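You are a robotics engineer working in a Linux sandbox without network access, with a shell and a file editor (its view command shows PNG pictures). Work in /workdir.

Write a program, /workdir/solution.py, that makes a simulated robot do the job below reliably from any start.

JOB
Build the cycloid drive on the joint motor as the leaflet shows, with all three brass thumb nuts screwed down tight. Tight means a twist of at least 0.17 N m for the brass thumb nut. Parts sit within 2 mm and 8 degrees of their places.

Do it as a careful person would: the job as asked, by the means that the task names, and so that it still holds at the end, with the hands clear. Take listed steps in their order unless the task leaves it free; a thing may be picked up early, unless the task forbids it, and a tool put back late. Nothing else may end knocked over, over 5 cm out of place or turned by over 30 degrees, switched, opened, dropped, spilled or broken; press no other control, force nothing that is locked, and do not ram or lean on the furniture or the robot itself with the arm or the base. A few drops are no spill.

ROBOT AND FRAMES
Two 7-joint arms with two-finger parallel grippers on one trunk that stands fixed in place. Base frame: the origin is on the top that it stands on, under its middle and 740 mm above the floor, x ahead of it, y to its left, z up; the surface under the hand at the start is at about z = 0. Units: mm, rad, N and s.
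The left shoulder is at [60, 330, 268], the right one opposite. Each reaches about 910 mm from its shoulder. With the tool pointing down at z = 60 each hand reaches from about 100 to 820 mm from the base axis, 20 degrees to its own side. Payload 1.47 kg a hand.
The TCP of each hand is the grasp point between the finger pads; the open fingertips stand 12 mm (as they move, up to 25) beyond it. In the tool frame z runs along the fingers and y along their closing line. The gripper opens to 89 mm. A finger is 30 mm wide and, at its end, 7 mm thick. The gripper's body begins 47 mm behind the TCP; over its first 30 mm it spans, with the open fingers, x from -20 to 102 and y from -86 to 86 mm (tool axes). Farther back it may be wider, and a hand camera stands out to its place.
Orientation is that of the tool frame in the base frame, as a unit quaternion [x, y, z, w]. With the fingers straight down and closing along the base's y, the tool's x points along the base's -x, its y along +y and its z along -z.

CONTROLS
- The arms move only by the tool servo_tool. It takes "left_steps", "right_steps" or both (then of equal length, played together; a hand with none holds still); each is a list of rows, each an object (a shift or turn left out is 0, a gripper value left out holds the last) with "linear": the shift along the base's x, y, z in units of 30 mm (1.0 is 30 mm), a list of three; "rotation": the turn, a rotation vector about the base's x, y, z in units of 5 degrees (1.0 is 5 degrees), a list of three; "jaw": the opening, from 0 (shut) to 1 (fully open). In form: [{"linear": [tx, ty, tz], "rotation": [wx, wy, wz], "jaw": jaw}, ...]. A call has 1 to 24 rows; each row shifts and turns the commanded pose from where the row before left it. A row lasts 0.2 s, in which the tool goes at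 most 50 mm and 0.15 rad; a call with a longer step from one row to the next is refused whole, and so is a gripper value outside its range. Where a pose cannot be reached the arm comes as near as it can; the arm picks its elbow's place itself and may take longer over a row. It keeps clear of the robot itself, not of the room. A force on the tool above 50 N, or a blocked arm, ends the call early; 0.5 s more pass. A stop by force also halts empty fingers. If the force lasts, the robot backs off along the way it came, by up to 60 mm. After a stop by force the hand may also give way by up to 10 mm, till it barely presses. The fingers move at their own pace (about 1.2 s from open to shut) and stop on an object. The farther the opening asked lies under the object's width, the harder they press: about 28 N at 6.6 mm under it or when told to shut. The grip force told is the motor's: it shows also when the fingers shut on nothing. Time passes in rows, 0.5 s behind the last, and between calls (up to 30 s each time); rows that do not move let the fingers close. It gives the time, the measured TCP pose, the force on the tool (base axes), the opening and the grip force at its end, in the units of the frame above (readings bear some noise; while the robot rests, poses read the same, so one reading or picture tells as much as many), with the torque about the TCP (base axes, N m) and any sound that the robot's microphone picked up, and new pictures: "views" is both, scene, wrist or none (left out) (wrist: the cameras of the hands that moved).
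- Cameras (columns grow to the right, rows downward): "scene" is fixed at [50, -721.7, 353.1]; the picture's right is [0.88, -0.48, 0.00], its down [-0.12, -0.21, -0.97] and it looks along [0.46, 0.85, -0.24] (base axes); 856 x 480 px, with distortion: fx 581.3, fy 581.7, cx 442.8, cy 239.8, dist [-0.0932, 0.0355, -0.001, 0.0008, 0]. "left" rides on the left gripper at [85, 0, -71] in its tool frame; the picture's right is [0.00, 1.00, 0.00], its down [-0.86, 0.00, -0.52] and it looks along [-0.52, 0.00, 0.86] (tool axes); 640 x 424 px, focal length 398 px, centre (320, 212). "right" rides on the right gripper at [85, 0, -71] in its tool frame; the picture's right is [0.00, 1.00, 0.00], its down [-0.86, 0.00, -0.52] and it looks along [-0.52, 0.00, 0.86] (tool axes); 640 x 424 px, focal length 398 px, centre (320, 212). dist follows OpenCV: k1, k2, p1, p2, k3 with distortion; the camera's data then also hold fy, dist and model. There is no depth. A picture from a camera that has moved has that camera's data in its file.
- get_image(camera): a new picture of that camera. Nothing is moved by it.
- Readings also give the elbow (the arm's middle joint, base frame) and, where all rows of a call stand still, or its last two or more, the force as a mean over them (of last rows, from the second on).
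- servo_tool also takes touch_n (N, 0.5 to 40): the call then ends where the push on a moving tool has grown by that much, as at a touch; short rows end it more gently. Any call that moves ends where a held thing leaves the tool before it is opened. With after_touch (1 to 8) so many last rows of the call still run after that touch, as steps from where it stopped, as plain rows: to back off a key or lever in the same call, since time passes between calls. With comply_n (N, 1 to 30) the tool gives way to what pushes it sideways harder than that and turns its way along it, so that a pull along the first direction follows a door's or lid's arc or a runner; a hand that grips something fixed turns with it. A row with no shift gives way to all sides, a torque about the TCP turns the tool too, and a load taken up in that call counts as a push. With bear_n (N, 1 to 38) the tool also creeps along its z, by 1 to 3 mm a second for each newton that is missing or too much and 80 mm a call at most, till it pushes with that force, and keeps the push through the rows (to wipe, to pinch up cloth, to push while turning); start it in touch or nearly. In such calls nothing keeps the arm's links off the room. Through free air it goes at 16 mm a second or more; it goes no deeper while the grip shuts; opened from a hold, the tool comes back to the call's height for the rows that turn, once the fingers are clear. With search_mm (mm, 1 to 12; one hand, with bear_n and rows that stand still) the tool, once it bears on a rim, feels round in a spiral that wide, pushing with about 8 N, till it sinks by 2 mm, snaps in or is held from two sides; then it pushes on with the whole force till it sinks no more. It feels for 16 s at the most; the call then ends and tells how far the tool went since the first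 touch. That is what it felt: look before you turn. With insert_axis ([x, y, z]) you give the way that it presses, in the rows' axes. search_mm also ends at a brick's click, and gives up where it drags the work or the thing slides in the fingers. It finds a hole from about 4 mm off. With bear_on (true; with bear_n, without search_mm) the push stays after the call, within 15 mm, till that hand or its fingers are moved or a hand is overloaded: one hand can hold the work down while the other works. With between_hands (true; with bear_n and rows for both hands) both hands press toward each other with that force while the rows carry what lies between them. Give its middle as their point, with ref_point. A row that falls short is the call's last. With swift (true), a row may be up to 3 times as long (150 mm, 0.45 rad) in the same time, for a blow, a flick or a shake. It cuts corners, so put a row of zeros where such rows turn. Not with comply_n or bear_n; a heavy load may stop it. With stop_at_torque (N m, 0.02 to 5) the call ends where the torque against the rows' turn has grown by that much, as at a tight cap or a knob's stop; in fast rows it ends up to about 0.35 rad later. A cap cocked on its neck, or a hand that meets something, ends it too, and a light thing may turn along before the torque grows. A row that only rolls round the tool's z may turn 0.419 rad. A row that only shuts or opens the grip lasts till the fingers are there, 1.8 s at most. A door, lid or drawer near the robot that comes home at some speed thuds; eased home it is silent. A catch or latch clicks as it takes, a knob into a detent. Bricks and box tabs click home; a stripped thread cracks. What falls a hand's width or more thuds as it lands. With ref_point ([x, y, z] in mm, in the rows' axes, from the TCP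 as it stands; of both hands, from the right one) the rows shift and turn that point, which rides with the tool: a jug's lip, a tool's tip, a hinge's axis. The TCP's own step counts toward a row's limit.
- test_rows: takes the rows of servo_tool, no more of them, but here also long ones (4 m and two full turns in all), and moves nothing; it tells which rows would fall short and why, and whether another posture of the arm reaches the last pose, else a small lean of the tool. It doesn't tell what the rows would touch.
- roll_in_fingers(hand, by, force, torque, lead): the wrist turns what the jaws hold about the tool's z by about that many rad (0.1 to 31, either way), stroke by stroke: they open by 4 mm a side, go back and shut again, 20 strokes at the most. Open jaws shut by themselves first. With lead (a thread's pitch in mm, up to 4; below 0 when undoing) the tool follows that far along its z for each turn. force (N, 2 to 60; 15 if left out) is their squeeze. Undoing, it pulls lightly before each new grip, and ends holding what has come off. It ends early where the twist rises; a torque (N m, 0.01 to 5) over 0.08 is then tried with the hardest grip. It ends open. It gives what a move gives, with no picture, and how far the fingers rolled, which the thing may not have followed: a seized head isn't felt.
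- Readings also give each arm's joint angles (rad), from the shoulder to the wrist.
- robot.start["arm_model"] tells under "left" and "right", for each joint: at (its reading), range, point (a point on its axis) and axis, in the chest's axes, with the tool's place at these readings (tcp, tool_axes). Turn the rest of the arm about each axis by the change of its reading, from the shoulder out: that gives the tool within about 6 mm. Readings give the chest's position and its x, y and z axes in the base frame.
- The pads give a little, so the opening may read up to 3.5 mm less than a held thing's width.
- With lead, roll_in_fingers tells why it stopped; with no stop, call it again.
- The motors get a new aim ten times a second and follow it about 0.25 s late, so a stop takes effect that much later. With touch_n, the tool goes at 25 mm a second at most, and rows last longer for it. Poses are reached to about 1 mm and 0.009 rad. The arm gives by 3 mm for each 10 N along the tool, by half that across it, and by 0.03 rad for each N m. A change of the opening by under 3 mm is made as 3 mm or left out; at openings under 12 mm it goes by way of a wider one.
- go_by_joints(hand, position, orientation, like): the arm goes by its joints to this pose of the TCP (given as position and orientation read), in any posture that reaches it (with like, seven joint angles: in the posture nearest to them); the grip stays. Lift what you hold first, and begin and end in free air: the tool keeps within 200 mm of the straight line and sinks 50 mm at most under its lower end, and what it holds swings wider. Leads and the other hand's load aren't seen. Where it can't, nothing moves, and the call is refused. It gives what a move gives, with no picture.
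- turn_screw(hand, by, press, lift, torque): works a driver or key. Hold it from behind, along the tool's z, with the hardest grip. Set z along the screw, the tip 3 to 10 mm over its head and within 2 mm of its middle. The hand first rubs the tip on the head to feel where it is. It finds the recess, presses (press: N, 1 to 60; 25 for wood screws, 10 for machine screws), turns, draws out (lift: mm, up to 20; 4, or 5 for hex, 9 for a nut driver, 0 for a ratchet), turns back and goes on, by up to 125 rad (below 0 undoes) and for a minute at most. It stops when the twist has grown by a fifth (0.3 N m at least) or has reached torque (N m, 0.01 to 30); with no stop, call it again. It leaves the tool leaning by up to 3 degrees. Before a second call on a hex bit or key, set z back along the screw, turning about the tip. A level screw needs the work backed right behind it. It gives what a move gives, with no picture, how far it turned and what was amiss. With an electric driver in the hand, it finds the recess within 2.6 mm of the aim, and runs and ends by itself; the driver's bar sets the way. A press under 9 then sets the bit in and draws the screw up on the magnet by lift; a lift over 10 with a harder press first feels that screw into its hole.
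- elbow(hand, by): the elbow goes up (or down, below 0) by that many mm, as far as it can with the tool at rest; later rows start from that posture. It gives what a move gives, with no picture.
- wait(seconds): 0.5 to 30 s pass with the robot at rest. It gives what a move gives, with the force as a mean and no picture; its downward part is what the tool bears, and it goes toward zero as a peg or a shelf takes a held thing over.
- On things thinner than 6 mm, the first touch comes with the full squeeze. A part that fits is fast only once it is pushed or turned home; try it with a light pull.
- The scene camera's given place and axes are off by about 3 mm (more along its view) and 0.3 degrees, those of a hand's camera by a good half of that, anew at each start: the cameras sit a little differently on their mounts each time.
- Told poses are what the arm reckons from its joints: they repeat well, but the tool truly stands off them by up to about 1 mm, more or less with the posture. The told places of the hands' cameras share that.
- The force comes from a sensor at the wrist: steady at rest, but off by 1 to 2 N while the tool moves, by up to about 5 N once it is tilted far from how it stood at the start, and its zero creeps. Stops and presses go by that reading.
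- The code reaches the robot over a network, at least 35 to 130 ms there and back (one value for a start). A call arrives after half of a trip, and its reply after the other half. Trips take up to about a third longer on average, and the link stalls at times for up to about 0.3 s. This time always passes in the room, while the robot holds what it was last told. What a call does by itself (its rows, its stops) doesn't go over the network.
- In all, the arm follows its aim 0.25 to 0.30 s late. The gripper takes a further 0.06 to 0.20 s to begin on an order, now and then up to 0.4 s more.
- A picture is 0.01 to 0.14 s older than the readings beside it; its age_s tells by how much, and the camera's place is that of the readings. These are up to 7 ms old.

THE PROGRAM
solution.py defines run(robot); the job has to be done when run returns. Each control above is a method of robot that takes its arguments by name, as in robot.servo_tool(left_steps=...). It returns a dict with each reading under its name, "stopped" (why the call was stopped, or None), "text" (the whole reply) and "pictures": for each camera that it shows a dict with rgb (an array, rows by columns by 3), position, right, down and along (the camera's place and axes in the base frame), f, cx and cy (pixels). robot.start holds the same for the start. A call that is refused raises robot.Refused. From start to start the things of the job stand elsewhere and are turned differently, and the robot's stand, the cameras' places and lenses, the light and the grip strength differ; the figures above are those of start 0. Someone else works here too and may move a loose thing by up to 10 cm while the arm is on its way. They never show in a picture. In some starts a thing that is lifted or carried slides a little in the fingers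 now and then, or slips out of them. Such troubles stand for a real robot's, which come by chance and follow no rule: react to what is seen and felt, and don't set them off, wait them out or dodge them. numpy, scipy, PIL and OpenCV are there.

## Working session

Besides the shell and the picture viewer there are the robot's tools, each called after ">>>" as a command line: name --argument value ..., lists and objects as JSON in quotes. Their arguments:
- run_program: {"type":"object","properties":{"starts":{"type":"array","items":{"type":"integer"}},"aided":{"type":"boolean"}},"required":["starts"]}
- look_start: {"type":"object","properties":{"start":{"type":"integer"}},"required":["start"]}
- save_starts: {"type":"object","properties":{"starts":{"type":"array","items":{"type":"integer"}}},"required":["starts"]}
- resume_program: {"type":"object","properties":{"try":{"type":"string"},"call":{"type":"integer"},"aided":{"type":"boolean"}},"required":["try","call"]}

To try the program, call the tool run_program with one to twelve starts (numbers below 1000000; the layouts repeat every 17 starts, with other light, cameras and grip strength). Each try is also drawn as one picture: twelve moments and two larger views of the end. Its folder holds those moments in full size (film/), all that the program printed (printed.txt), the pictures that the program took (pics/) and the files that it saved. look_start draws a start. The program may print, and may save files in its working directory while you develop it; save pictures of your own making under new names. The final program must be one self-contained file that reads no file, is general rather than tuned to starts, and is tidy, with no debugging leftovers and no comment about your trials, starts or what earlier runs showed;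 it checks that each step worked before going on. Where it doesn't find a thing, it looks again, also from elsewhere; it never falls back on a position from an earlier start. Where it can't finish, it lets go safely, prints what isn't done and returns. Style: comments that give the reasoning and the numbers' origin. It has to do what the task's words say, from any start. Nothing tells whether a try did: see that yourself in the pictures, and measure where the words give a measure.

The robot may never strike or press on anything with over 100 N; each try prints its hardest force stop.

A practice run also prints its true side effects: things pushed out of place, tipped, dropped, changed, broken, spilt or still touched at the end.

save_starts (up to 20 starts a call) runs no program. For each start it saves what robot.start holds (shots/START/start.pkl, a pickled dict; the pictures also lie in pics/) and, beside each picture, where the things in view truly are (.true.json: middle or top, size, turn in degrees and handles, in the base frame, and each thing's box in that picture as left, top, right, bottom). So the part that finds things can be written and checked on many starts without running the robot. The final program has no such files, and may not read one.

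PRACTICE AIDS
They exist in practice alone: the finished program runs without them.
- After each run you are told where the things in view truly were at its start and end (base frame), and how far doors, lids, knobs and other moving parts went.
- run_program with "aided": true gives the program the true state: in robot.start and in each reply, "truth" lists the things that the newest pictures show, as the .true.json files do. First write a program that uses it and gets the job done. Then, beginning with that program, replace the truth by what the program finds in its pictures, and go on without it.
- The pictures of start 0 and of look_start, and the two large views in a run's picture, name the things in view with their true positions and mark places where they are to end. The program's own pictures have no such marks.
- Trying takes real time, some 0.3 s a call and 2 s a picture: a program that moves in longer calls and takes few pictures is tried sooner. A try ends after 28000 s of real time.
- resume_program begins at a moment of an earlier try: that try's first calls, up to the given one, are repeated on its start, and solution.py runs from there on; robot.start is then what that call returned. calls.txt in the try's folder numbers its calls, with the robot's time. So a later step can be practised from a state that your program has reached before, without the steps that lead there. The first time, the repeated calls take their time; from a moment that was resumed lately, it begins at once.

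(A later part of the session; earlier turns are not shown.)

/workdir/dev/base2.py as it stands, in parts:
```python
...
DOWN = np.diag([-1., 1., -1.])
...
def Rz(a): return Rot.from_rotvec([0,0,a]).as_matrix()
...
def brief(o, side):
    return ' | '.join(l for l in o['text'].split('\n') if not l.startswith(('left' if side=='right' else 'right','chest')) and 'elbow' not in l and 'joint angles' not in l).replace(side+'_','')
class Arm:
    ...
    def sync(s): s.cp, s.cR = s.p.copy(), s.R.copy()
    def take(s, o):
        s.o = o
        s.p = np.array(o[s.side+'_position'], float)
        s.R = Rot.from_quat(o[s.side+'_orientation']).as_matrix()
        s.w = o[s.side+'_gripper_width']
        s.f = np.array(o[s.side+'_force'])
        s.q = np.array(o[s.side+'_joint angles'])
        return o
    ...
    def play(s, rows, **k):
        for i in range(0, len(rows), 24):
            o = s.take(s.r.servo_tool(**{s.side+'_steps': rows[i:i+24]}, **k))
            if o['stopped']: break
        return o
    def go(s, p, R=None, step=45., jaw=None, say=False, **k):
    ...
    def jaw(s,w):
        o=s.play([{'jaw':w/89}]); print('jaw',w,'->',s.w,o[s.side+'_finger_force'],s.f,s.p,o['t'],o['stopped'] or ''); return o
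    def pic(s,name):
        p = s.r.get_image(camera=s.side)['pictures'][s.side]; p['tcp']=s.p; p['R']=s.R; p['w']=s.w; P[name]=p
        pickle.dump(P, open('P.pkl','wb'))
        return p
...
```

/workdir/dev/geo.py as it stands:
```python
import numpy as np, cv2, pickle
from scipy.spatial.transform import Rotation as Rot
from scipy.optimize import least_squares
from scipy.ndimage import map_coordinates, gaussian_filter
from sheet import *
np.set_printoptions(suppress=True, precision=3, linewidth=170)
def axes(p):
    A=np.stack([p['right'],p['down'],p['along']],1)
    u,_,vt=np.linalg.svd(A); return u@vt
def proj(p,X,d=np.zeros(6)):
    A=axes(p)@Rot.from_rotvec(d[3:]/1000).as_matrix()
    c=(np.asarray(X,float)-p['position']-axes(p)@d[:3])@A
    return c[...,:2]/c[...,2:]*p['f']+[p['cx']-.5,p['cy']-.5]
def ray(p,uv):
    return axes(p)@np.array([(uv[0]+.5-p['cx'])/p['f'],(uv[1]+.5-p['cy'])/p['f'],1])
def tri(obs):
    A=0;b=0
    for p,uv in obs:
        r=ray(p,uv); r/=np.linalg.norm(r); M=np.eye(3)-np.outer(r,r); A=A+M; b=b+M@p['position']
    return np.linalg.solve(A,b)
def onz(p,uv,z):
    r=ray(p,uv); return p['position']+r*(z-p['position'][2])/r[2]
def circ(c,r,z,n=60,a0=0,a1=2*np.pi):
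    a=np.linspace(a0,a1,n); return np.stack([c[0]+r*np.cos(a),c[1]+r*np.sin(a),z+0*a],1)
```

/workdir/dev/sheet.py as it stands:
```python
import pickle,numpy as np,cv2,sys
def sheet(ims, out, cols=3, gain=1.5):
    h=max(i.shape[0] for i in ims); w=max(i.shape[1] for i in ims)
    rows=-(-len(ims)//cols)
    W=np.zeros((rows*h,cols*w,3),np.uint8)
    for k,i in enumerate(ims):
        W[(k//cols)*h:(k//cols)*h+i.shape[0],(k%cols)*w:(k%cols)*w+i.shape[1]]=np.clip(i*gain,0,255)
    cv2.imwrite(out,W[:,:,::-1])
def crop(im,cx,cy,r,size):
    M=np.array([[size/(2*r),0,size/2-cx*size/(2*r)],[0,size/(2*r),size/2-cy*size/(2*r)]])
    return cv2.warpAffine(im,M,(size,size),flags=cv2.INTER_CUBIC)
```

View /workdir/pics/a.png

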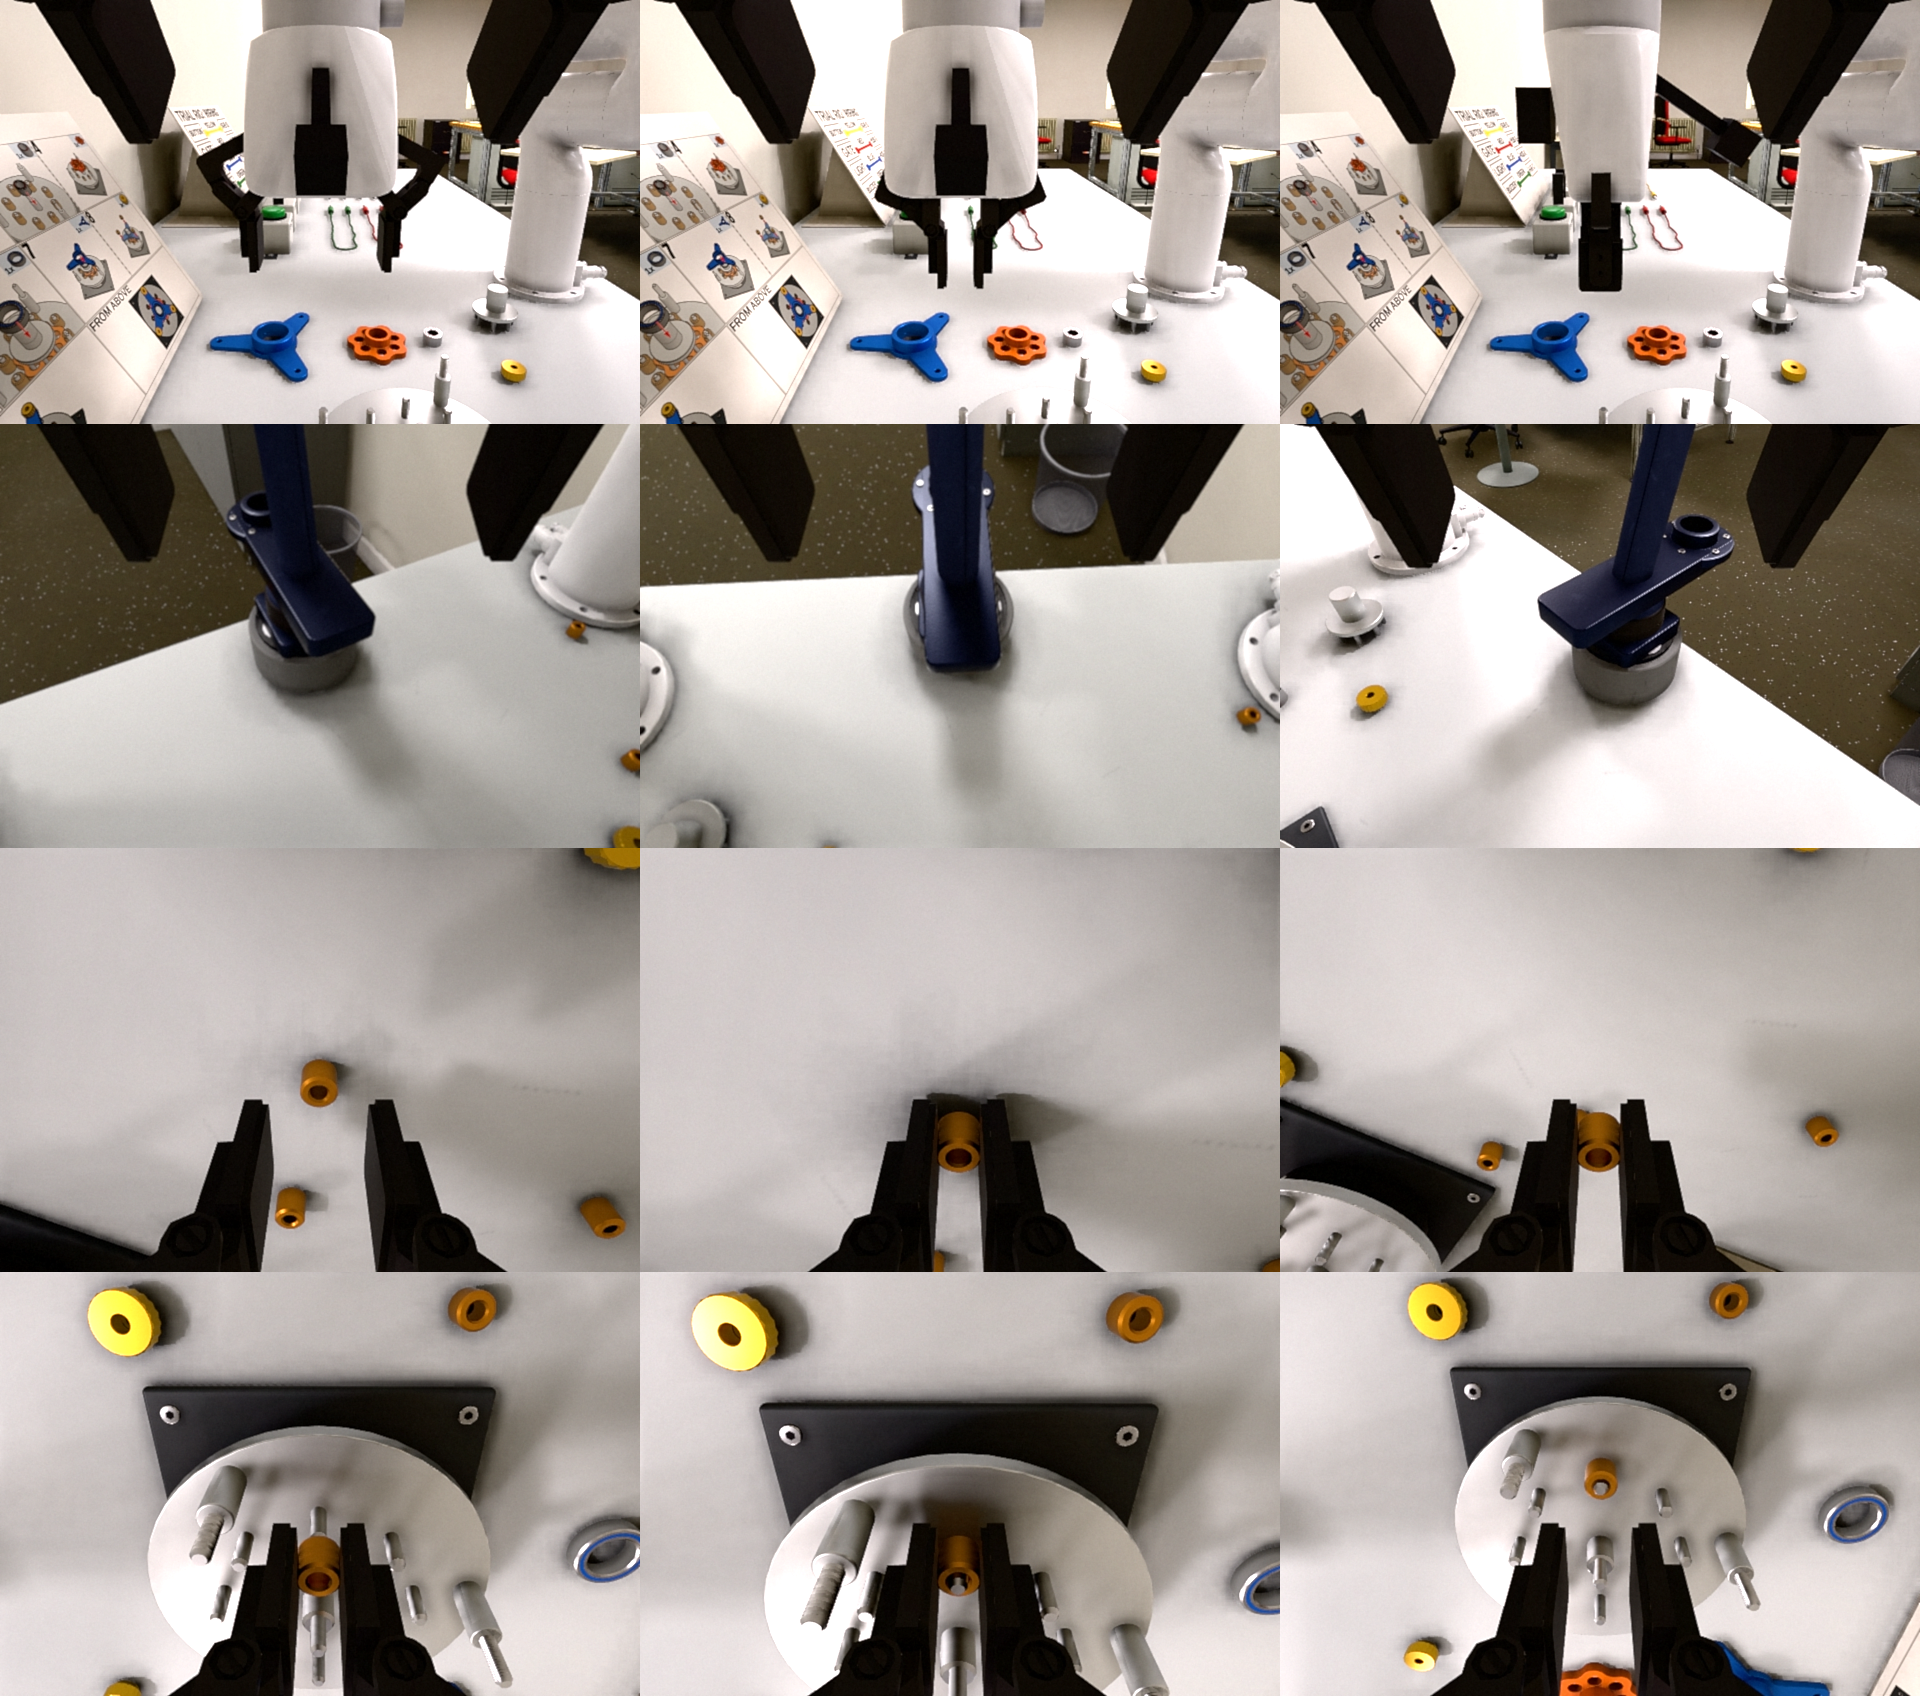

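View /workdir/runs/005_start0/film/11_194s.png

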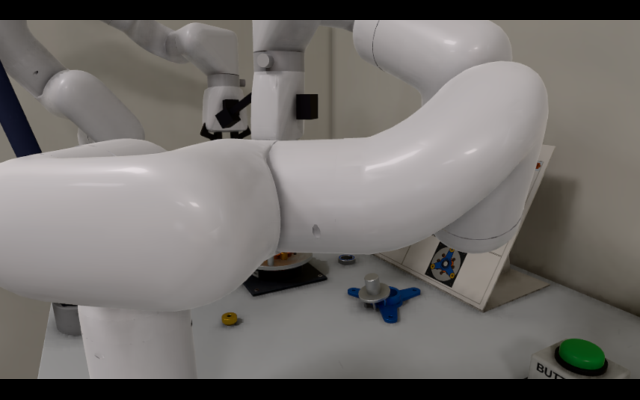

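```bash
cd /workdir/dev; python3 -c "
from sheet import *
P=pickle.load(open('../runs/005_start0/P.pkl','rb'))
ims=[P[k]['rgb'] for k in ('ro0_over','ro6_over','sb_held','sb_over','sb_after','disc_held','disc_over','disc_after','hub_held')]
sheet(ims,'../pics/a.png',3,1.3)
P=pickle.load(open('../runs/004_start0/P.pkl','rb'))
from geo import *
def U(k,x,y): return (P[k],(639-x%640,423-(y-424)))
print('bracket front top corners',tri([U('trunk0',311,638),U('trunk1',927,662),U('trunk2',1540,601)]),tri([U('trunk0',374,613),U('trunk1',1000,661),U('trunk2',1575,622)]))
print('bracket lower', onz(*U('trunk2',1575,646),70),onz(*U('trunk2',1575,646),80))
print('pole',tri([U('trunk0',294,572),U('trunk1',960,582),U('trunk2',1627,577)]))
for z in (200,300,400):
  for k,x,y in (('trunk0',283,430),('trunk1',961,430),('trunk2',1655,430)): print(z,onz(*U(k,x,y),z))
print('foot',onz(*U('trunk0',305,692),0),onz(*U('trunk2',1622,705),0))
def G(k,x,y):
    p=P[k]; r=ray(p,(639-x%640,423-y)); X=p['position']+r*(-40-p['position'][1])/r[1]; return X-[400,-40,170]
for k,pts in (('grip89',[(251,271),(242,262),(240,225),(215,200),(196,155),(243,135),(246,195),(252,35),(275,10),(372,10),(296,195),(346,125)]),('grip20',[(938,287),(929,275),(918,235),(877,200),(888,180)]),('gripside',[(1579,291),(1622,291),(1579,232),(1592,205),(1564,195),(1643,200),(1549,40),(1660,40),(1516,88),(1519,143),(1747,168),(1769,143),(1713,140),(1660,78)])):
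    print(k,[tuple(G(k,*q)[[0,2]].round().astype(int).tolist()) for q in pts])
"
```

```text
bracket front top corners [ 66.741 -23.259 104.672] [ 71.386  23.28  115.138]
bracket lower [58.63   4.519 70.   ] [64.406 12.38  80.   ]
pole [ -0.383  -1.605 102.853]
200 [-30.325   3.865 200.   ]
200 [-38.406   3.829 200.   ]
200 [-38.946 -18.926 200.   ]
300 [192.692 -83.448 300.   ]
300 [ 81.219  -2.973 300.   ]
300 [209.175 198.192 300.   ]
400 [ 415.709 -170.761  400.   ]
400 [200.843  -9.776 400.   ]
400 [457.297 415.31  400.   ]
foot [ 40.818 -18.378   0.   ] [32.876 33.972  0.   ]
grip89 [(52, -17), (58, -10), (58, 20), (76, 39), (87, 71), (53, 85), (53, 43), (44, 150), (28, 165), (-34, 165), (17, 43), (-19, 92)]
grip20 [(16, -30), (23, -20), (30, 12), (60, 39), (51, 54)]
gripside [(15, -34), (-18, -34), (15, 15), (5, 35), (25, 43), (-32, 39), (33, 147), (-40, 147), (56, 117), (56, 80), (-105, 63), (-119, 80), (-79, 82), (-41, 123)]
```

View /workdir/pics/a.png

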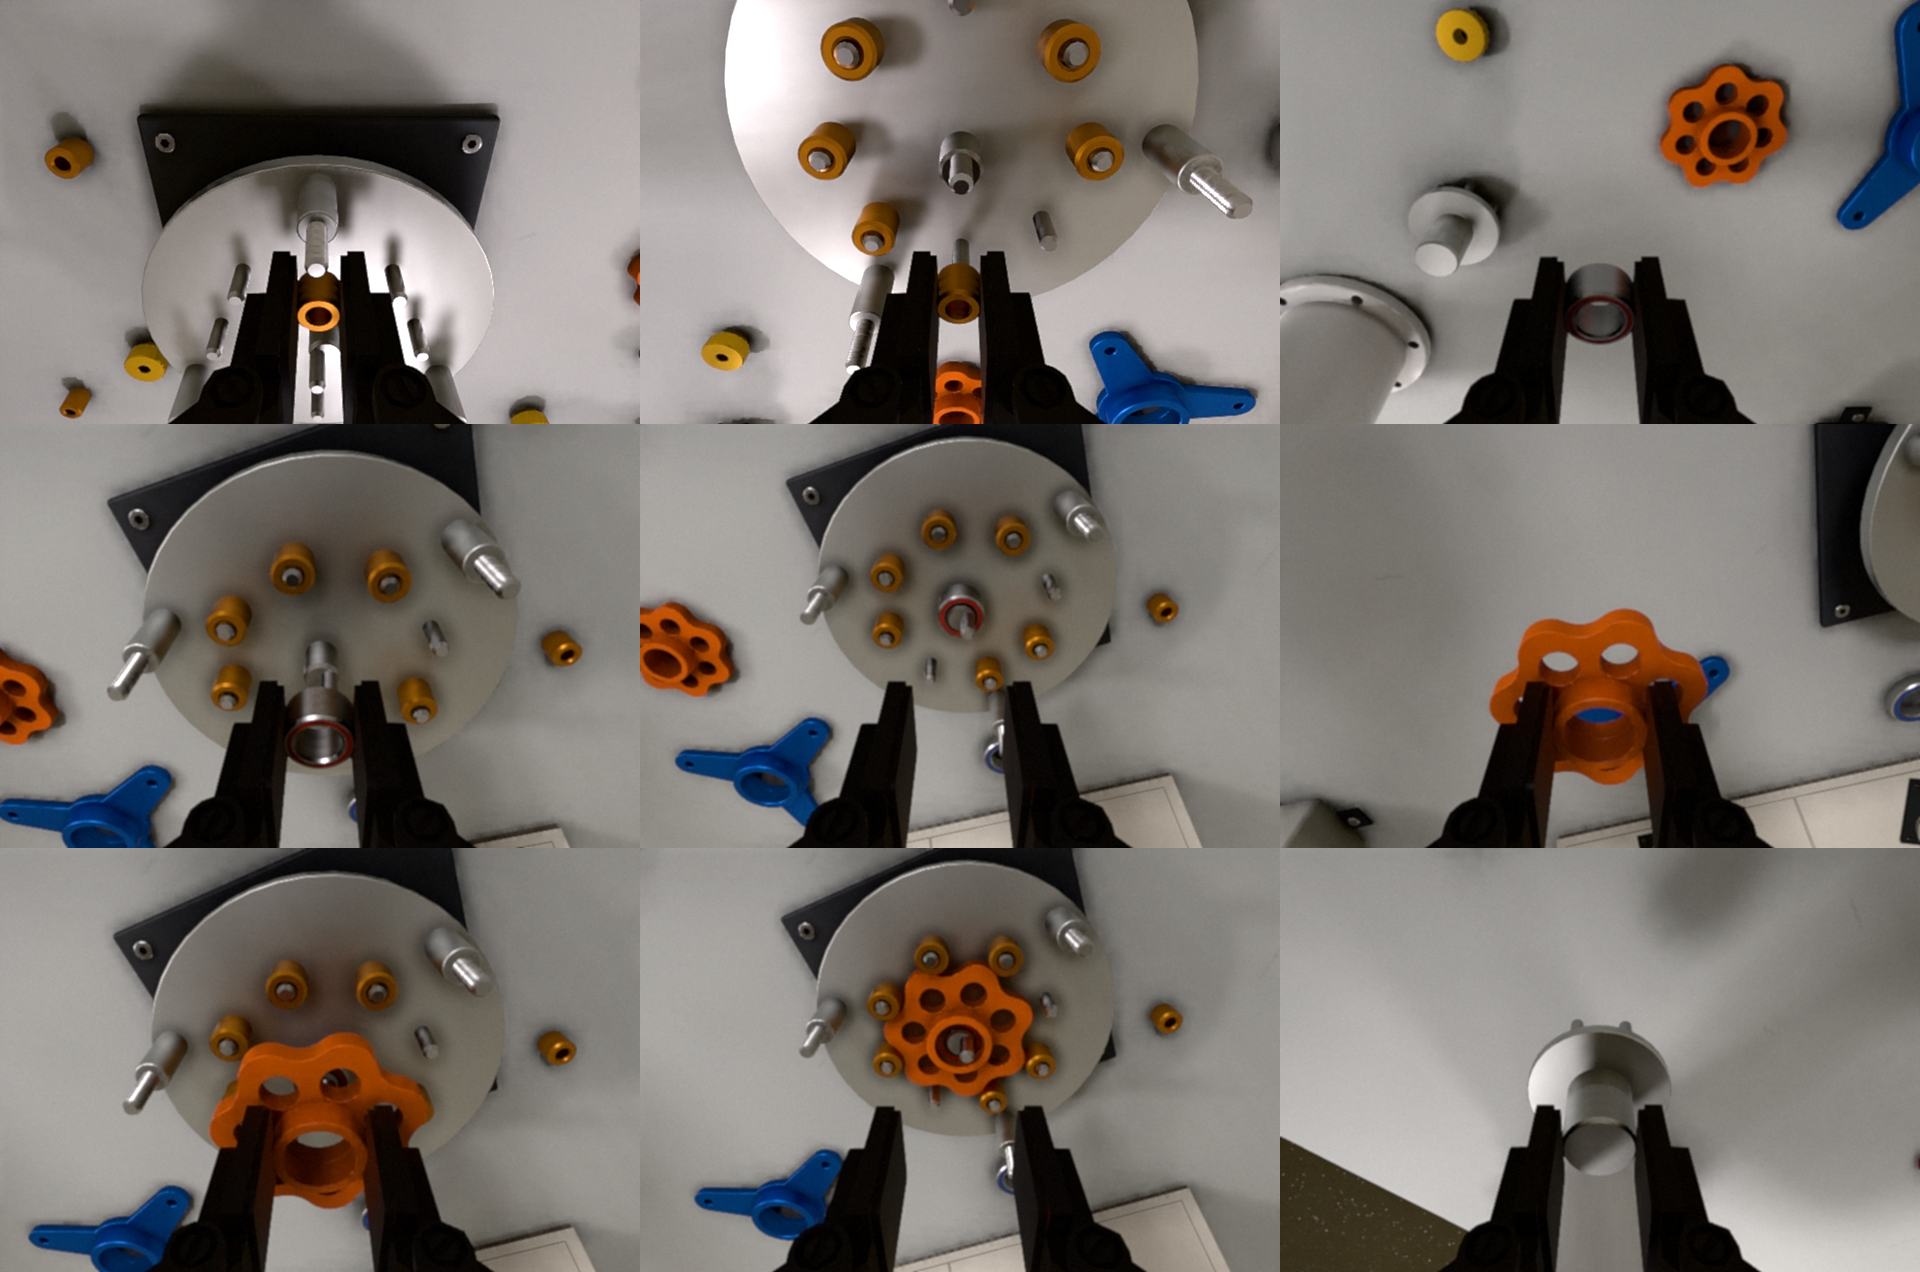

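```bash
cd /workdir; grep -E ' 17[0-9]\.' runs/005_start0/calls.txt; cat dev/base2.py > solution.py; cat >> solution.py <<'EOF'

M=np.array([334.7,30.0])
def run(robot):
    L, R = Arm(robot,'left'), Arm(robot,'right')
    def truth(a,name,near):
        T=robot.get_image(camera=a.side)['truth']
        c=min((t for t in T if t['name']==name),key=lambda t:np.hypot(*(np.array(t['centre'][:2])-near)))
        print(c); return np.array(c['centre'][:2],float),c['yaw']
    def pick(a,name,near,yaw,z,w,tag):
        Y=Rz(yaw)@DOWN
        a.go([*near,170],Y,jaw=w+14); c,y=truth(a,name,near)
        if np.hypot(*(c-near))<2: c=np.array(near)
        a.go([*c,z+40]); a.pic(tag+'_hover'); a.go([*c,z],step=10); a.jaw(0); z=a.p[2]; a.go([*c,170]); 
        if tag: a.pic(tag+'_held')
        return y,z
    def put(a,xy,yaw,z,top,w,tag,f=5,let=True):
        a.go([*xy,170],Rz(yaw)@DOWN); a.go([*xy,z+top+4],step=15); a.pic(tag+'_over')
        a.go([*xy,z-3],step=3,touch_n=f); print('  >>>',tag,'above seat',round(a.p[2]-z,1))
        if not let: return
        if a.p[2]-z>1.2:
            a.play([{}]*4,bear_n=12,search_mm=3); a.sync(); print('>>>',brief(a.o,a.side)); print('  >>>',tag,'above seat',round(a.p[2]-z,1))
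        a.play([{}]*5,bear_n=20); a.sync(); print('>>>',brief(a.o,a.side))
        a.pic(tag+'_in'); a.jaw(w+6); a.go([*xy,170]); a.pic(tag+'_after')
    R.go([420,-380,250],Rz(-1)@DOWN)
    L.go([300,100,200],Rz(-2)@DOWN)
    y,z=pick(L,'output hub',(174,-218.5),-2.37,57,24,'hub')
    d=(-90-y+25.7)%(360/7)-25.7
    put(L,M,-2.37+np.radians(d),z+46,22,24,'hub')
    L.go([330,330,200],Rz(-1.5)@DOWN)
    y,z=pick(R,'large bearing',(488,16.6),-.1,26.5,37,'lb'); put(R,M,-.3,z+68,32,37,'lb')
    y,z=pick(R,'three-armed cover',(471.1,-170.1),-.3,33,47,'cov'); put(R,M,-.3+np.radians(-90-y),z+70,30,47,'cov')
    R.go([420,-380,250],Rz(-1)@DOWN)
    y,z=pick(L,'brass thumb nut',(262,131),-2,27.5,24,'nut')
    put(L,M+63*np.array([np.cos(2*np.pi/3),np.sin(2*np.pi/3)]),-3,z+76,16,24,'nut',let=False)
    L.pic('nut_on')
    for i in range(4):
        L.take(robot.roll_in_fingers(hand='left',by=25,force=15,torque=.25,lead=1)); print('>>>',brief(L.o,'left')); L.pic(f'nut_{i}')
        if L.o['stopped']: break
    L.sync(); L.go(L.p+[0,0,60]); L.pic('nut_after')
EOF
```

```text
132 171.6 s servo_tool
133 171.7 s get_image
134 172.8 s servo_tool
135 173.8 s servo_tool
136 173.8 s get_image
137 177.5 s servo_tool
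138 177.6 s get_image
139 179.5 s servo_tool
```

>>> resume_program --try "runs/005_start0" --call 135 --aided true

```text
start 0: the program ran to its end; ended at 312 s after 75 calls; force stops 0; side effects: none; picture: runs/006_start0/film.png
truly, at the start (base frame, mm): bronze roller middle [397.0, 255.0, 7.0], turned -110.0 degrees; bronze roller middle [221.0, 187.0, 7.0], turned 35.0 degrees; bronze roller middle [553.0, 264.0, 7.0], turned 132.0 degrees; bronze roller middle [360.0, 454.0, 7.0], turned 80.0 degrees; bronze roller middle [363.0, 354.0, 7.0], turned -90.0 degrees; bronze roller middle [425.0, 188.0, 7.0], turned -5.0 degrees; small bearing middle [266.0, -175.0, 7.0], turned 74.0 degrees; large bearing middle [488.0, 16.0, 5.0], turned -72.0 degrees; lobed disc middle [332.0, -166.0, 9.0], turned -86.0 degrees; output hub middle [174.0, -219.0, 25.0], turned 143.0 degrees; three-armed cover middle [471.0, -170.0, 9.0], turned -89.0 degrees; brass thumb nut middle [198.0, -113.0, 7.0], turned 128.0 degrees; brass thumb nut middle [421.0, 373.0, 7.0], turned -65.0 degrees; brass thumb nut middle [262.0, 131.0, 7.0], turned -130.0 degrees; cycloid drive leaflet middle [657.0, -69.0, 133.0], turned -88.0 degrees
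truly, at the end (base frame, mm): bronze roller middle [375.0, 30.0, 53.0], turned 156.0 degrees; bronze roller middle [363.0, 58.0, 53.0], turned 1.0 degrees; bronze roller middle [102.0, 256.0, 7.0], turned 118.0 degrees; bronze roller middle [307.0, 58.0, 53.0], turned -7.0 degrees; bronze roller middle [392.0, 136.0, 7.0], turned -126.0 degrees; bronze roller middle [295.0, 30.0, 53.0], turned -13.0 degrees; bronze roller middle [307.0, 1.0, 53.0], turned -158.0 degrees; bronze roller middle [335.0, -11.0, 53.0], turned -7.0 degrees; large bearing middle [336.0, 30.0, 74.0], turned -76.0 degrees; lobed disc middle [336.0, 28.0, 55.0], turned -89.0 degrees; output hub middle [335.0, 30.0, 73.0], turned 169.0 degrees; three-armed cover middle [231.0, 15.0, 37.0], turned -80.0 degrees; brass thumb nut middle [198.0, -113.0, 7.0], turned 128.0 degrees; brass thumb nut middle [421.0, 373.0, 7.0], turned -65.0 degrees; brass thumb nut middle [282.0, 149.0, 7.0], turned 57.0 degrees; cycloid drive leaflet middle [657.0, -69.0, 133.0], turned -88.0 degrees
338.3, 31.2, 126.0] | orientation: [0.159, 0.987, 0.004, -0.003] | force: [-2.6, -3.3, 17.2] | mean force: [-3.45, -4.37, 16.94] | torque: [-0.06, 0.34, 0.14] | gripper_width: 47.9 | finger_force: 27.5 | right joints allow a turn about the tool's z of: [4.887, -1.222]
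jaw 53 -> 52.4 0.2 [0.2 0.2 0.4] [338.2  30.6 126.2] 272.4 
right go [334.7  30.  170. ] err [-0.9 -1.3 -8.4] rot [ -2. -10.  -0.] q [ 0.46  0.02  0.46  2.23 -0.01  0.89 -1.9 ] F [0.3 0.3 0.6] w 52.4 t 273.2 
right go [ 420. -380.  250.] err [-0.7  0.4 -1.5] rot [ 2.  4. -8.] q [ 0.02 -0.38 -0.14  2.35 -0.05  1.17 -2.22] F [0.4 0.4 0.3] w 52.4 t 276.7 
left go [262. 131. 170.] err [ 1.   0.7 -0.6] rot [-1. -3. -3.] q [-0.06 -0.83  0.78  2.71  0.6   1.16  1.4 ] F [-0.3 -0.6  0.3] w 38.1 t 279.1 
{'name': 'brass thumb nut', 'centre': [262.0, 131.0, 7.0], 'size': [24.0, 24.0, 13.0], 'yaw': -130.0, 'tilt': 0, 'foot_top_z': [0.0, 13.0]}
left go [262.  131.   67.5] err [ 0.5  0.4 -0.3] rot [ 2.  4. -6.] q [-0.15 -0.54  1.07  2.84  0.74  0.73  1.38] F [-0.2 -0.9 -0.2] w 38.1 t 280.6 
left go [262.  131.   27.5] err [ 0.7  0.2 -0.9] rot [-0.  4. -3.] q [-0.32 -0.32  1.27  2.87  0.71  0.48  1.42] F [-0.9 -0.7  0.3] w 38.1 t 282.0 
jaw 0 -> 23.1 28.0 [-0.8 -0.5  0.1] [262.7 131.3  26.6] 283.4 
left go [262. 131. 170.] err [ 0.7  1.3 -0.5] rot [ 3.  2. -3.] q [-0.07 -0.83  0.78  2.71  0.6   1.17  1.39] F [ 0.  -0.6  0. ] w 23.1 t 284.9 
left go [303.2  84.6 170. ] err [ 0.1   0.54 -1.  ] rot [-2. -4. -2.] q [ 0.01 -0.48  0.75  2.56  0.38  0.98  0.62] F [-0.1 -0.8 -0.4] w 23.1 t 287.2 
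left go [303.2  84.6 122.6] err [1.5  0.44 1.6 ] rot [-2. -4.  3.] q [-0.04 -0.37  0.84  2.62  0.39  0.81  0.63] F [-1.3  2.5  8. ] w 23.1 t 288.7 
left go [303.2  84.6  99.6] err [ 1.8   0.34 24.5 ] rot [ -5. -10.   5.] q [-0.04 -0.38  0.84  2.63  0.39  0.8   0.63] F [-0.1 -0.5  3.2] w 23.1 t 289.9 stopped in row 3 (left hand): the force on the tool changed by as much as was asked; the commanded pose now lies on the row's line, as far along as the tool got
  >>> nut above seat 21.5
>>> t: 310.9 | position: [305.1, 86.0, 114.9] | orientation: [0.981, -0.192, -0.002, -0.002] | force: [-0.3, -0.3, -0.1] | mean force: [-0.25, -0.37, -0.05] | torque: [0.06, -0.03, 0.0] | gripper_width: 0.0 | finger_force: 22.6 | fingers rolled: 3.665 | strokes: 2 | stopped: the grip shut on nothing
left go [305.1  86.  174.9] err [-0.1  0.3 -0.6] rot [-0. -2. -0.] q [ 0.18 -0.42  0.58  2.55  0.27  0.97  0.18] F [-0.3 -0.1  0. ] w 0.0 t 312.1
```

```bash
cd /workdir; grep -E -B1 '>>>' runs/006_start0/printed.txt | sed 's/the commanded pose now.*//;s/orientation[^|]*|//;s/[a-z]* joints allow[^|]*//' | cut -c1-400; cd dev; python3 -c "
from sheet import *
P=pickle.load(open('../runs/006_start0/P.pkl','rb'))
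ims=[P[k]['rgb'] for k in ('hub_hover','hub_held','hub_over','hub_after','lb_over','lb_after','cov_over','cov_in','cov_after')]
sheet(ims,'../pics/a.png',3,1.3)
"
```

```text
left go [334.7  30.  100.6] err [-0.2 -1.2  4.7] rot [-4. -1. -2.] q [-0.62 -0.09  1.45  2.44  0.15  0.71  1.91] F [ 2.  -1.6  0.4] w 23.6 t 194.5 stopped in row 10 (left hand): the force on the tool changed by as much as was asked; 
  >>> hub above seat 1.7
>>> t: 201.0 | position: [334.9, 29.3, 105.2] |  force: [-0.5, -0.1, 1.9] | mean force: [-0.06, -0.57, 7.57] | torque: [0.06, -0.04, 0.01] | gripper_width: 23.6 | finger_force: 28.0 | | the left tool went since the first touch: [0.3, 0.6, -0.1] | stopped in row 4 (left hand): it sank and bears again, or is held from two sides; the commanded pose is now the measured one
  >>> hub above seat 1.6
>>> t: 202.6 | position: [335.1, 28.2, 102.7] |  force: [-8.6, 7.3, 19.8] | mean force: [-7.29, 6.14, 17.16] | torque: [0.22, 0.09, -0.02] | gripper_width: 23.6 | finger_force: 28.3 | 
--
right go [334.7  30.   90. ] err [ 0.8  0.7 31.2] rot [5. 5. 7.] q [ 0.5   0.1   0.42  2.26 -0.05  0.79 -1.9 ] F [0.3 0.1 0. ] w 36.4 t 223.3 stopped in row 4 (right hand): the force on the tool changed by as much as was asked; 
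  >>> lb above seat 28.2
>>> t: 233.4 | position: [335.0, 29.2, 93.3] |  force: [0.2, 0.1, 1.2] | mean force: [-0.21, -1.11, 6.45] | torque: [-0.09, 0.03, 0.01] | gripper_width: 36.4 | finger_force: 26.4 | | the right tool went since the first touch: [-0.4, -1.4, -0.5] | stopped in row 4 (right hand): it sank and bears again, or is held from two sides; the commanded pose is now the measured one
  >>> lb above seat 0.3
>>> t: 235.0 | position: [336.1, 30.3, 93.5] |  force: [-5.3, -6.0, 19.5] | mean force: [-4.44, -5.25, 17.41] | torque: [-0.31, 0.13, 0.02] | gripper_width: 36.4 | finger_force: 26.1 | 
--
right go [334.7  30.  100.9] err [ 0.7  0.4 27.8] rot [ 4.  1. -0.] q [ 0.47  0.09  0.45  2.25 -0.05  0.81 -1.87] F [ 0.2 -0.4  1. ] w 48.5 t 251.6 stopped in row 6 (right hand): the force on the tool changed by as much as was asked; 
  >>> cov above seat 24.8
>>> t: 268.8 | position: [337.1, 30.9, 126.9] |  force: [-0.9, 0.7, 5.4] | mean force: [-0.05, -1.08, 7.05] | torque: [0.05, 0.12, 0.02] | gripper_width: 48.5 | finger_force: 27.2 | | the right tool went since the first touch: [1.8, 0.7, -1.8]
  >>> cov above seat 23.0
>>> t: 270.5 | position: [338.3, 31.2, 126.0] |  force: [-2.6, -3.3, 17.2] | mean force: [-3.45, -4.37, 16.94] | torque: [-0.06, 0.34, 0.14] | gripper_width: 47.9 | finger_force: 27.5 | 
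--
left go [303.2  84.6  99.6] err [ 1.8   0.34 24.5 ] rot [ -5. -10.   5.] q [-0.04 -0.38  0.84  2.63  0.39  0.8   0.63] F [-0.1 -0.5  3.2] w 23.1 t 289.9 stopped in row 3 (left hand): the force on the tool changed by as much as was asked; 
  >>> nut above seat 21.5
>>> t: 310.9 | position: [305.1, 86.0, 114.9] |  force: [-0.3, -0.3, -0.1] | mean force: [-0.25, -0.37, -0.05] | torque: [0.06, -0.03, 0.0] | gripper_width: 0.0 | finger_force: 22.6 | fingers rolled: 3.665 | strokes: 2 | stopped: the grip shut on nothing
```

View /workdir/pics/a.png

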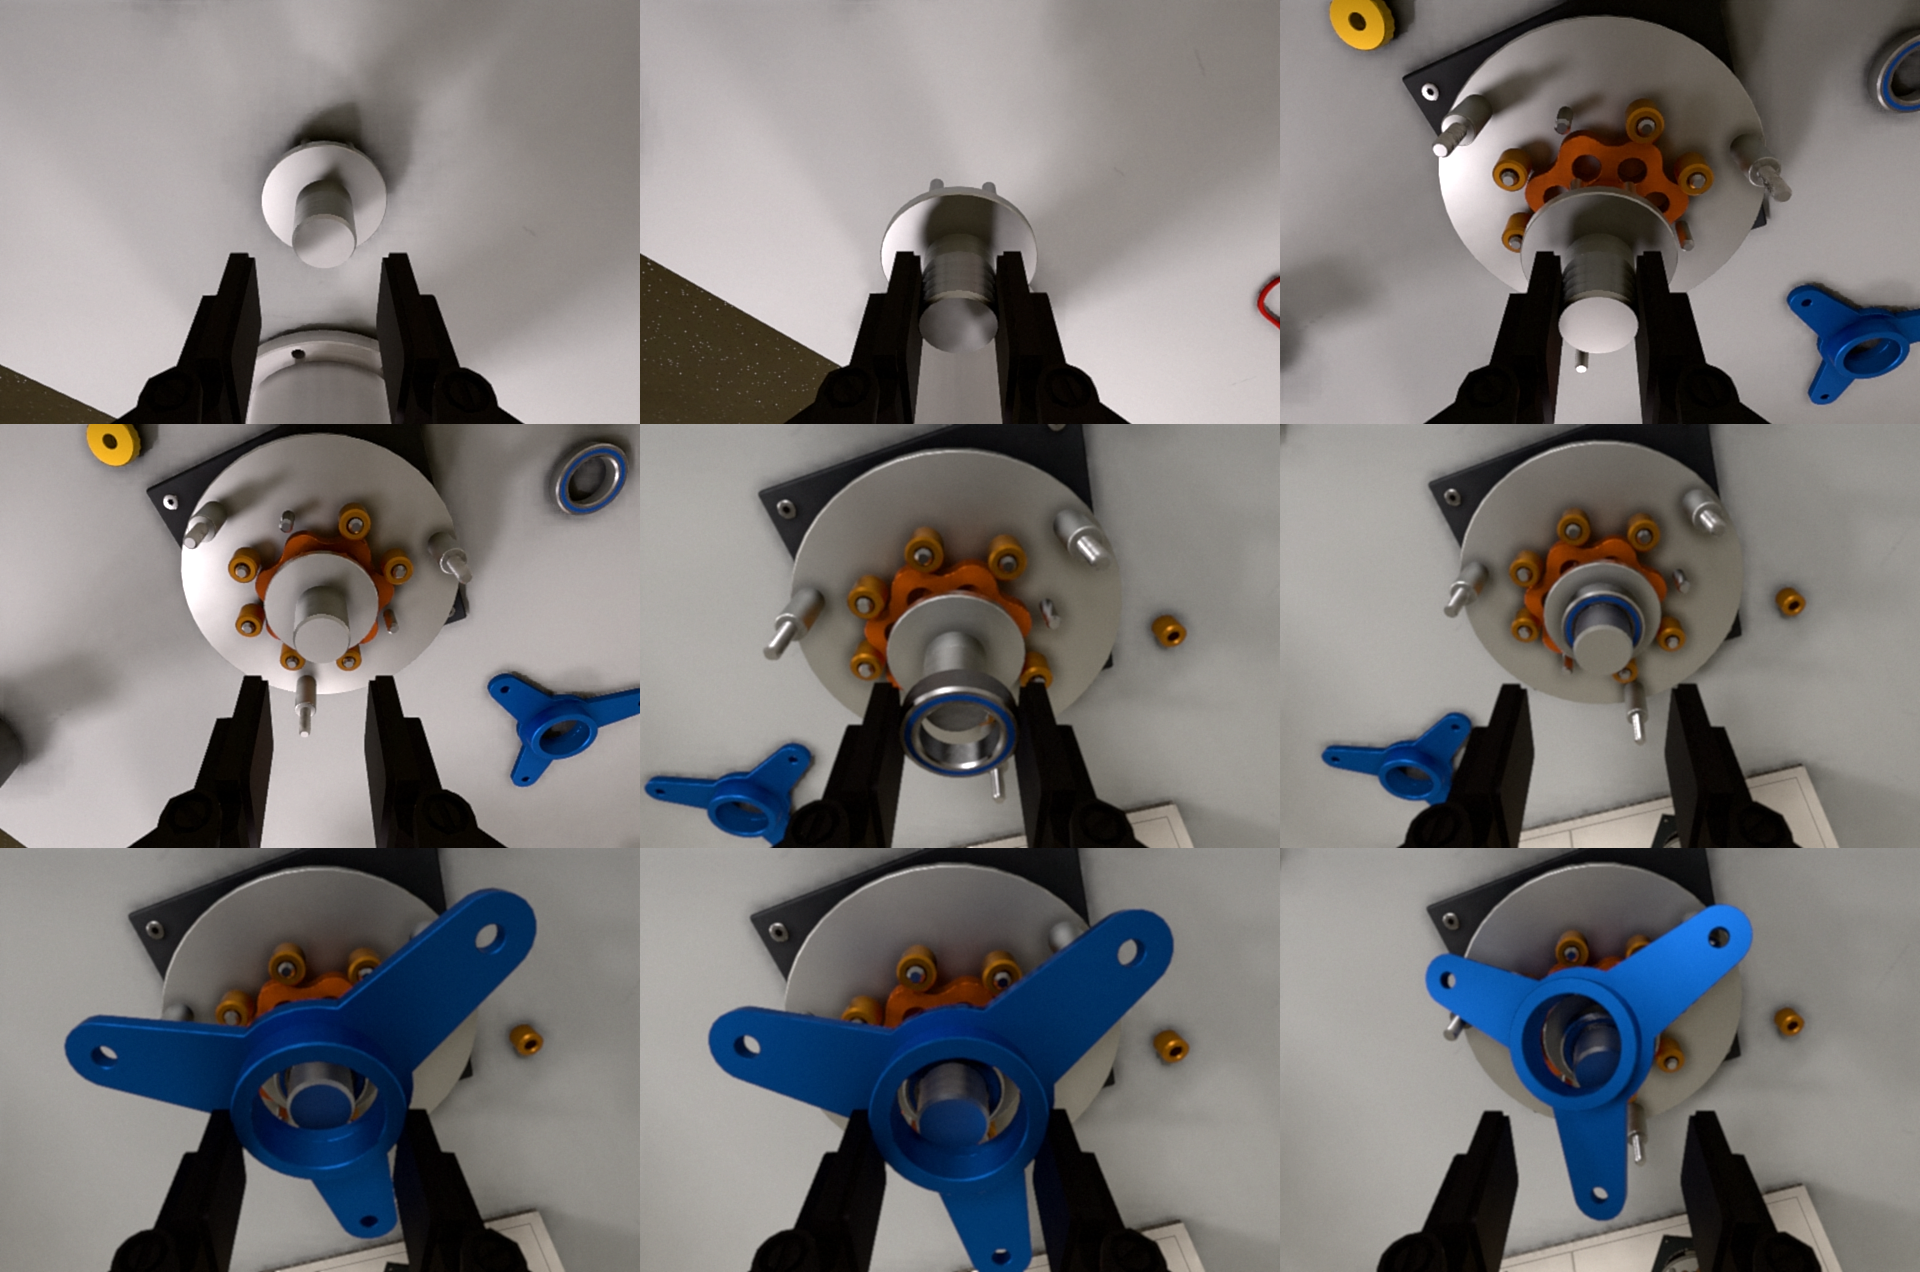

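```bash
cd /workdir; grep -A8 "three-armed" runs/006_start0/printed.txt | cut -c1-200; cd dev; python3 -c "
from sheet import *
P=pickle.load(open('../runs/006_start0/P.pkl','rb'))
ims=[P[k]['rgb'] for k in ('cov_hover','cov_held','nut_held')]
sheet(ims,'../pics/a.png',3,1.3)
"
```

```text
{'name': 'three-armed cover', 'centre': [471.0, -170.0, 9.0], 'size': [131.0, 116.0, 18.0], 'yaw': -89.0, 'tilt': 0, 'foot_top_z': [0.0, 18.0]}
right go [ 471.1 -170.1   73. ] err [ 0.5 -0.9  0.3] rot [ 4. -1. -1.] q [ 0.22  0.16  0.14  2.34 -0.04  0.64 -2.45] F [0.1 0.  0.3] w 60.4 t 241.7 
right go [ 471.1 -170.1   33. ] err [ 0.9 -0.6  0.7] rot [ 4. -1. -1.] q [ 0.23  0.26  0.14  2.36 -0.06  0.52 -2.43] F [0.1 0.3 0.5] w 60.4 t 243.2 
jaw 0 -> 48.5 27.4 [0.1 0.3 0.6] [ 471.6 -170.5   33.9] 245.2 
right go [ 471.1 -170.1  170. ] err [-0.7 -1.  -0.4] rot [ 2. -0.  1.] q [ 0.2  -0.03  0.16  2.25  0.01  0.92 -2.48] F [ 0.1  0.3 -0.8] w 48.5 t 246.6 
right go [334.7  30.  170. ] err [0.3 0.4 0.1] rot [ 2.  2. -0.] q [ 0.47  0.02  0.45  2.2  -0.    0.92 -1.9 ] F [ 0.5  0.2 -0.9] w 48.5 t 248.5 
right go [334.7  30.  137.9] err [ 0.5 -0.5  0. ] rot [ 4. -1. -0.] q [ 0.47  0.07  0.45  2.24 -0.04  0.83 -1.88] F [ 0.3  0.1 -0.8] w 48.5 t 249.7 
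right go [334.7  30.  100.9] err [ 0.7  0.4 27.8] rot [ 4.  1. -0.] q [ 0.47  0.09  0.45  2.25 -0.05  0.81 -1.87] F [ 0.2 -0.4  1. ] w 48.5 t 251.6 stopped in row 6 (right hand): the force on the tool
  >>> cov above seat 24.8
```

View /workdir/pics/a.png

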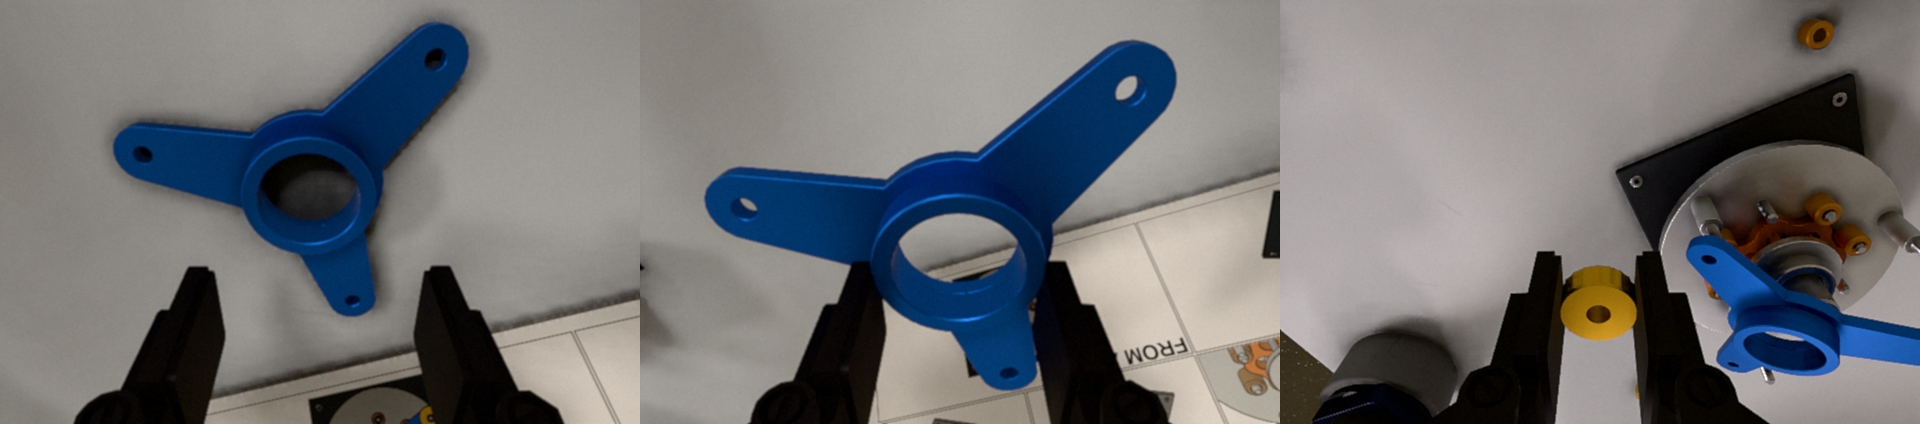

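```bash
cd /workdir; grep -E ' 23[5-9]\.' runs/006_start0/calls.txt; python3 - <<'EOF'
s=open('solution.py').read()
a=s.index("    R.go([420,-380,250],Rz(-1)@DOWN)\n    L.go([300,100"); b=s.index("    y,z=pick(R,'three-armed")
s=s[:a]+s[b:]
s=s.replace("(471.1,-170.1)","(453.4,-169.9)").replace("if np.hypot(*(c-near))<2:","if np.hypot(*(c-near))<20:")
s=s.replace("        a.play([{}]*5,bear_n=20); a.sync(); print('>>>',brief(a.o,a.side))\n","")
open('solution.py','w').write(s)
EOF
```

```text
170 235.0 s servo_tool
171 235.1 s get_image
172 236.6 s servo_tool
173 237.6 s servo_tool
174 237.6 s get_image
175 239.5 s servo_tool
176 239.7 s get_image
```

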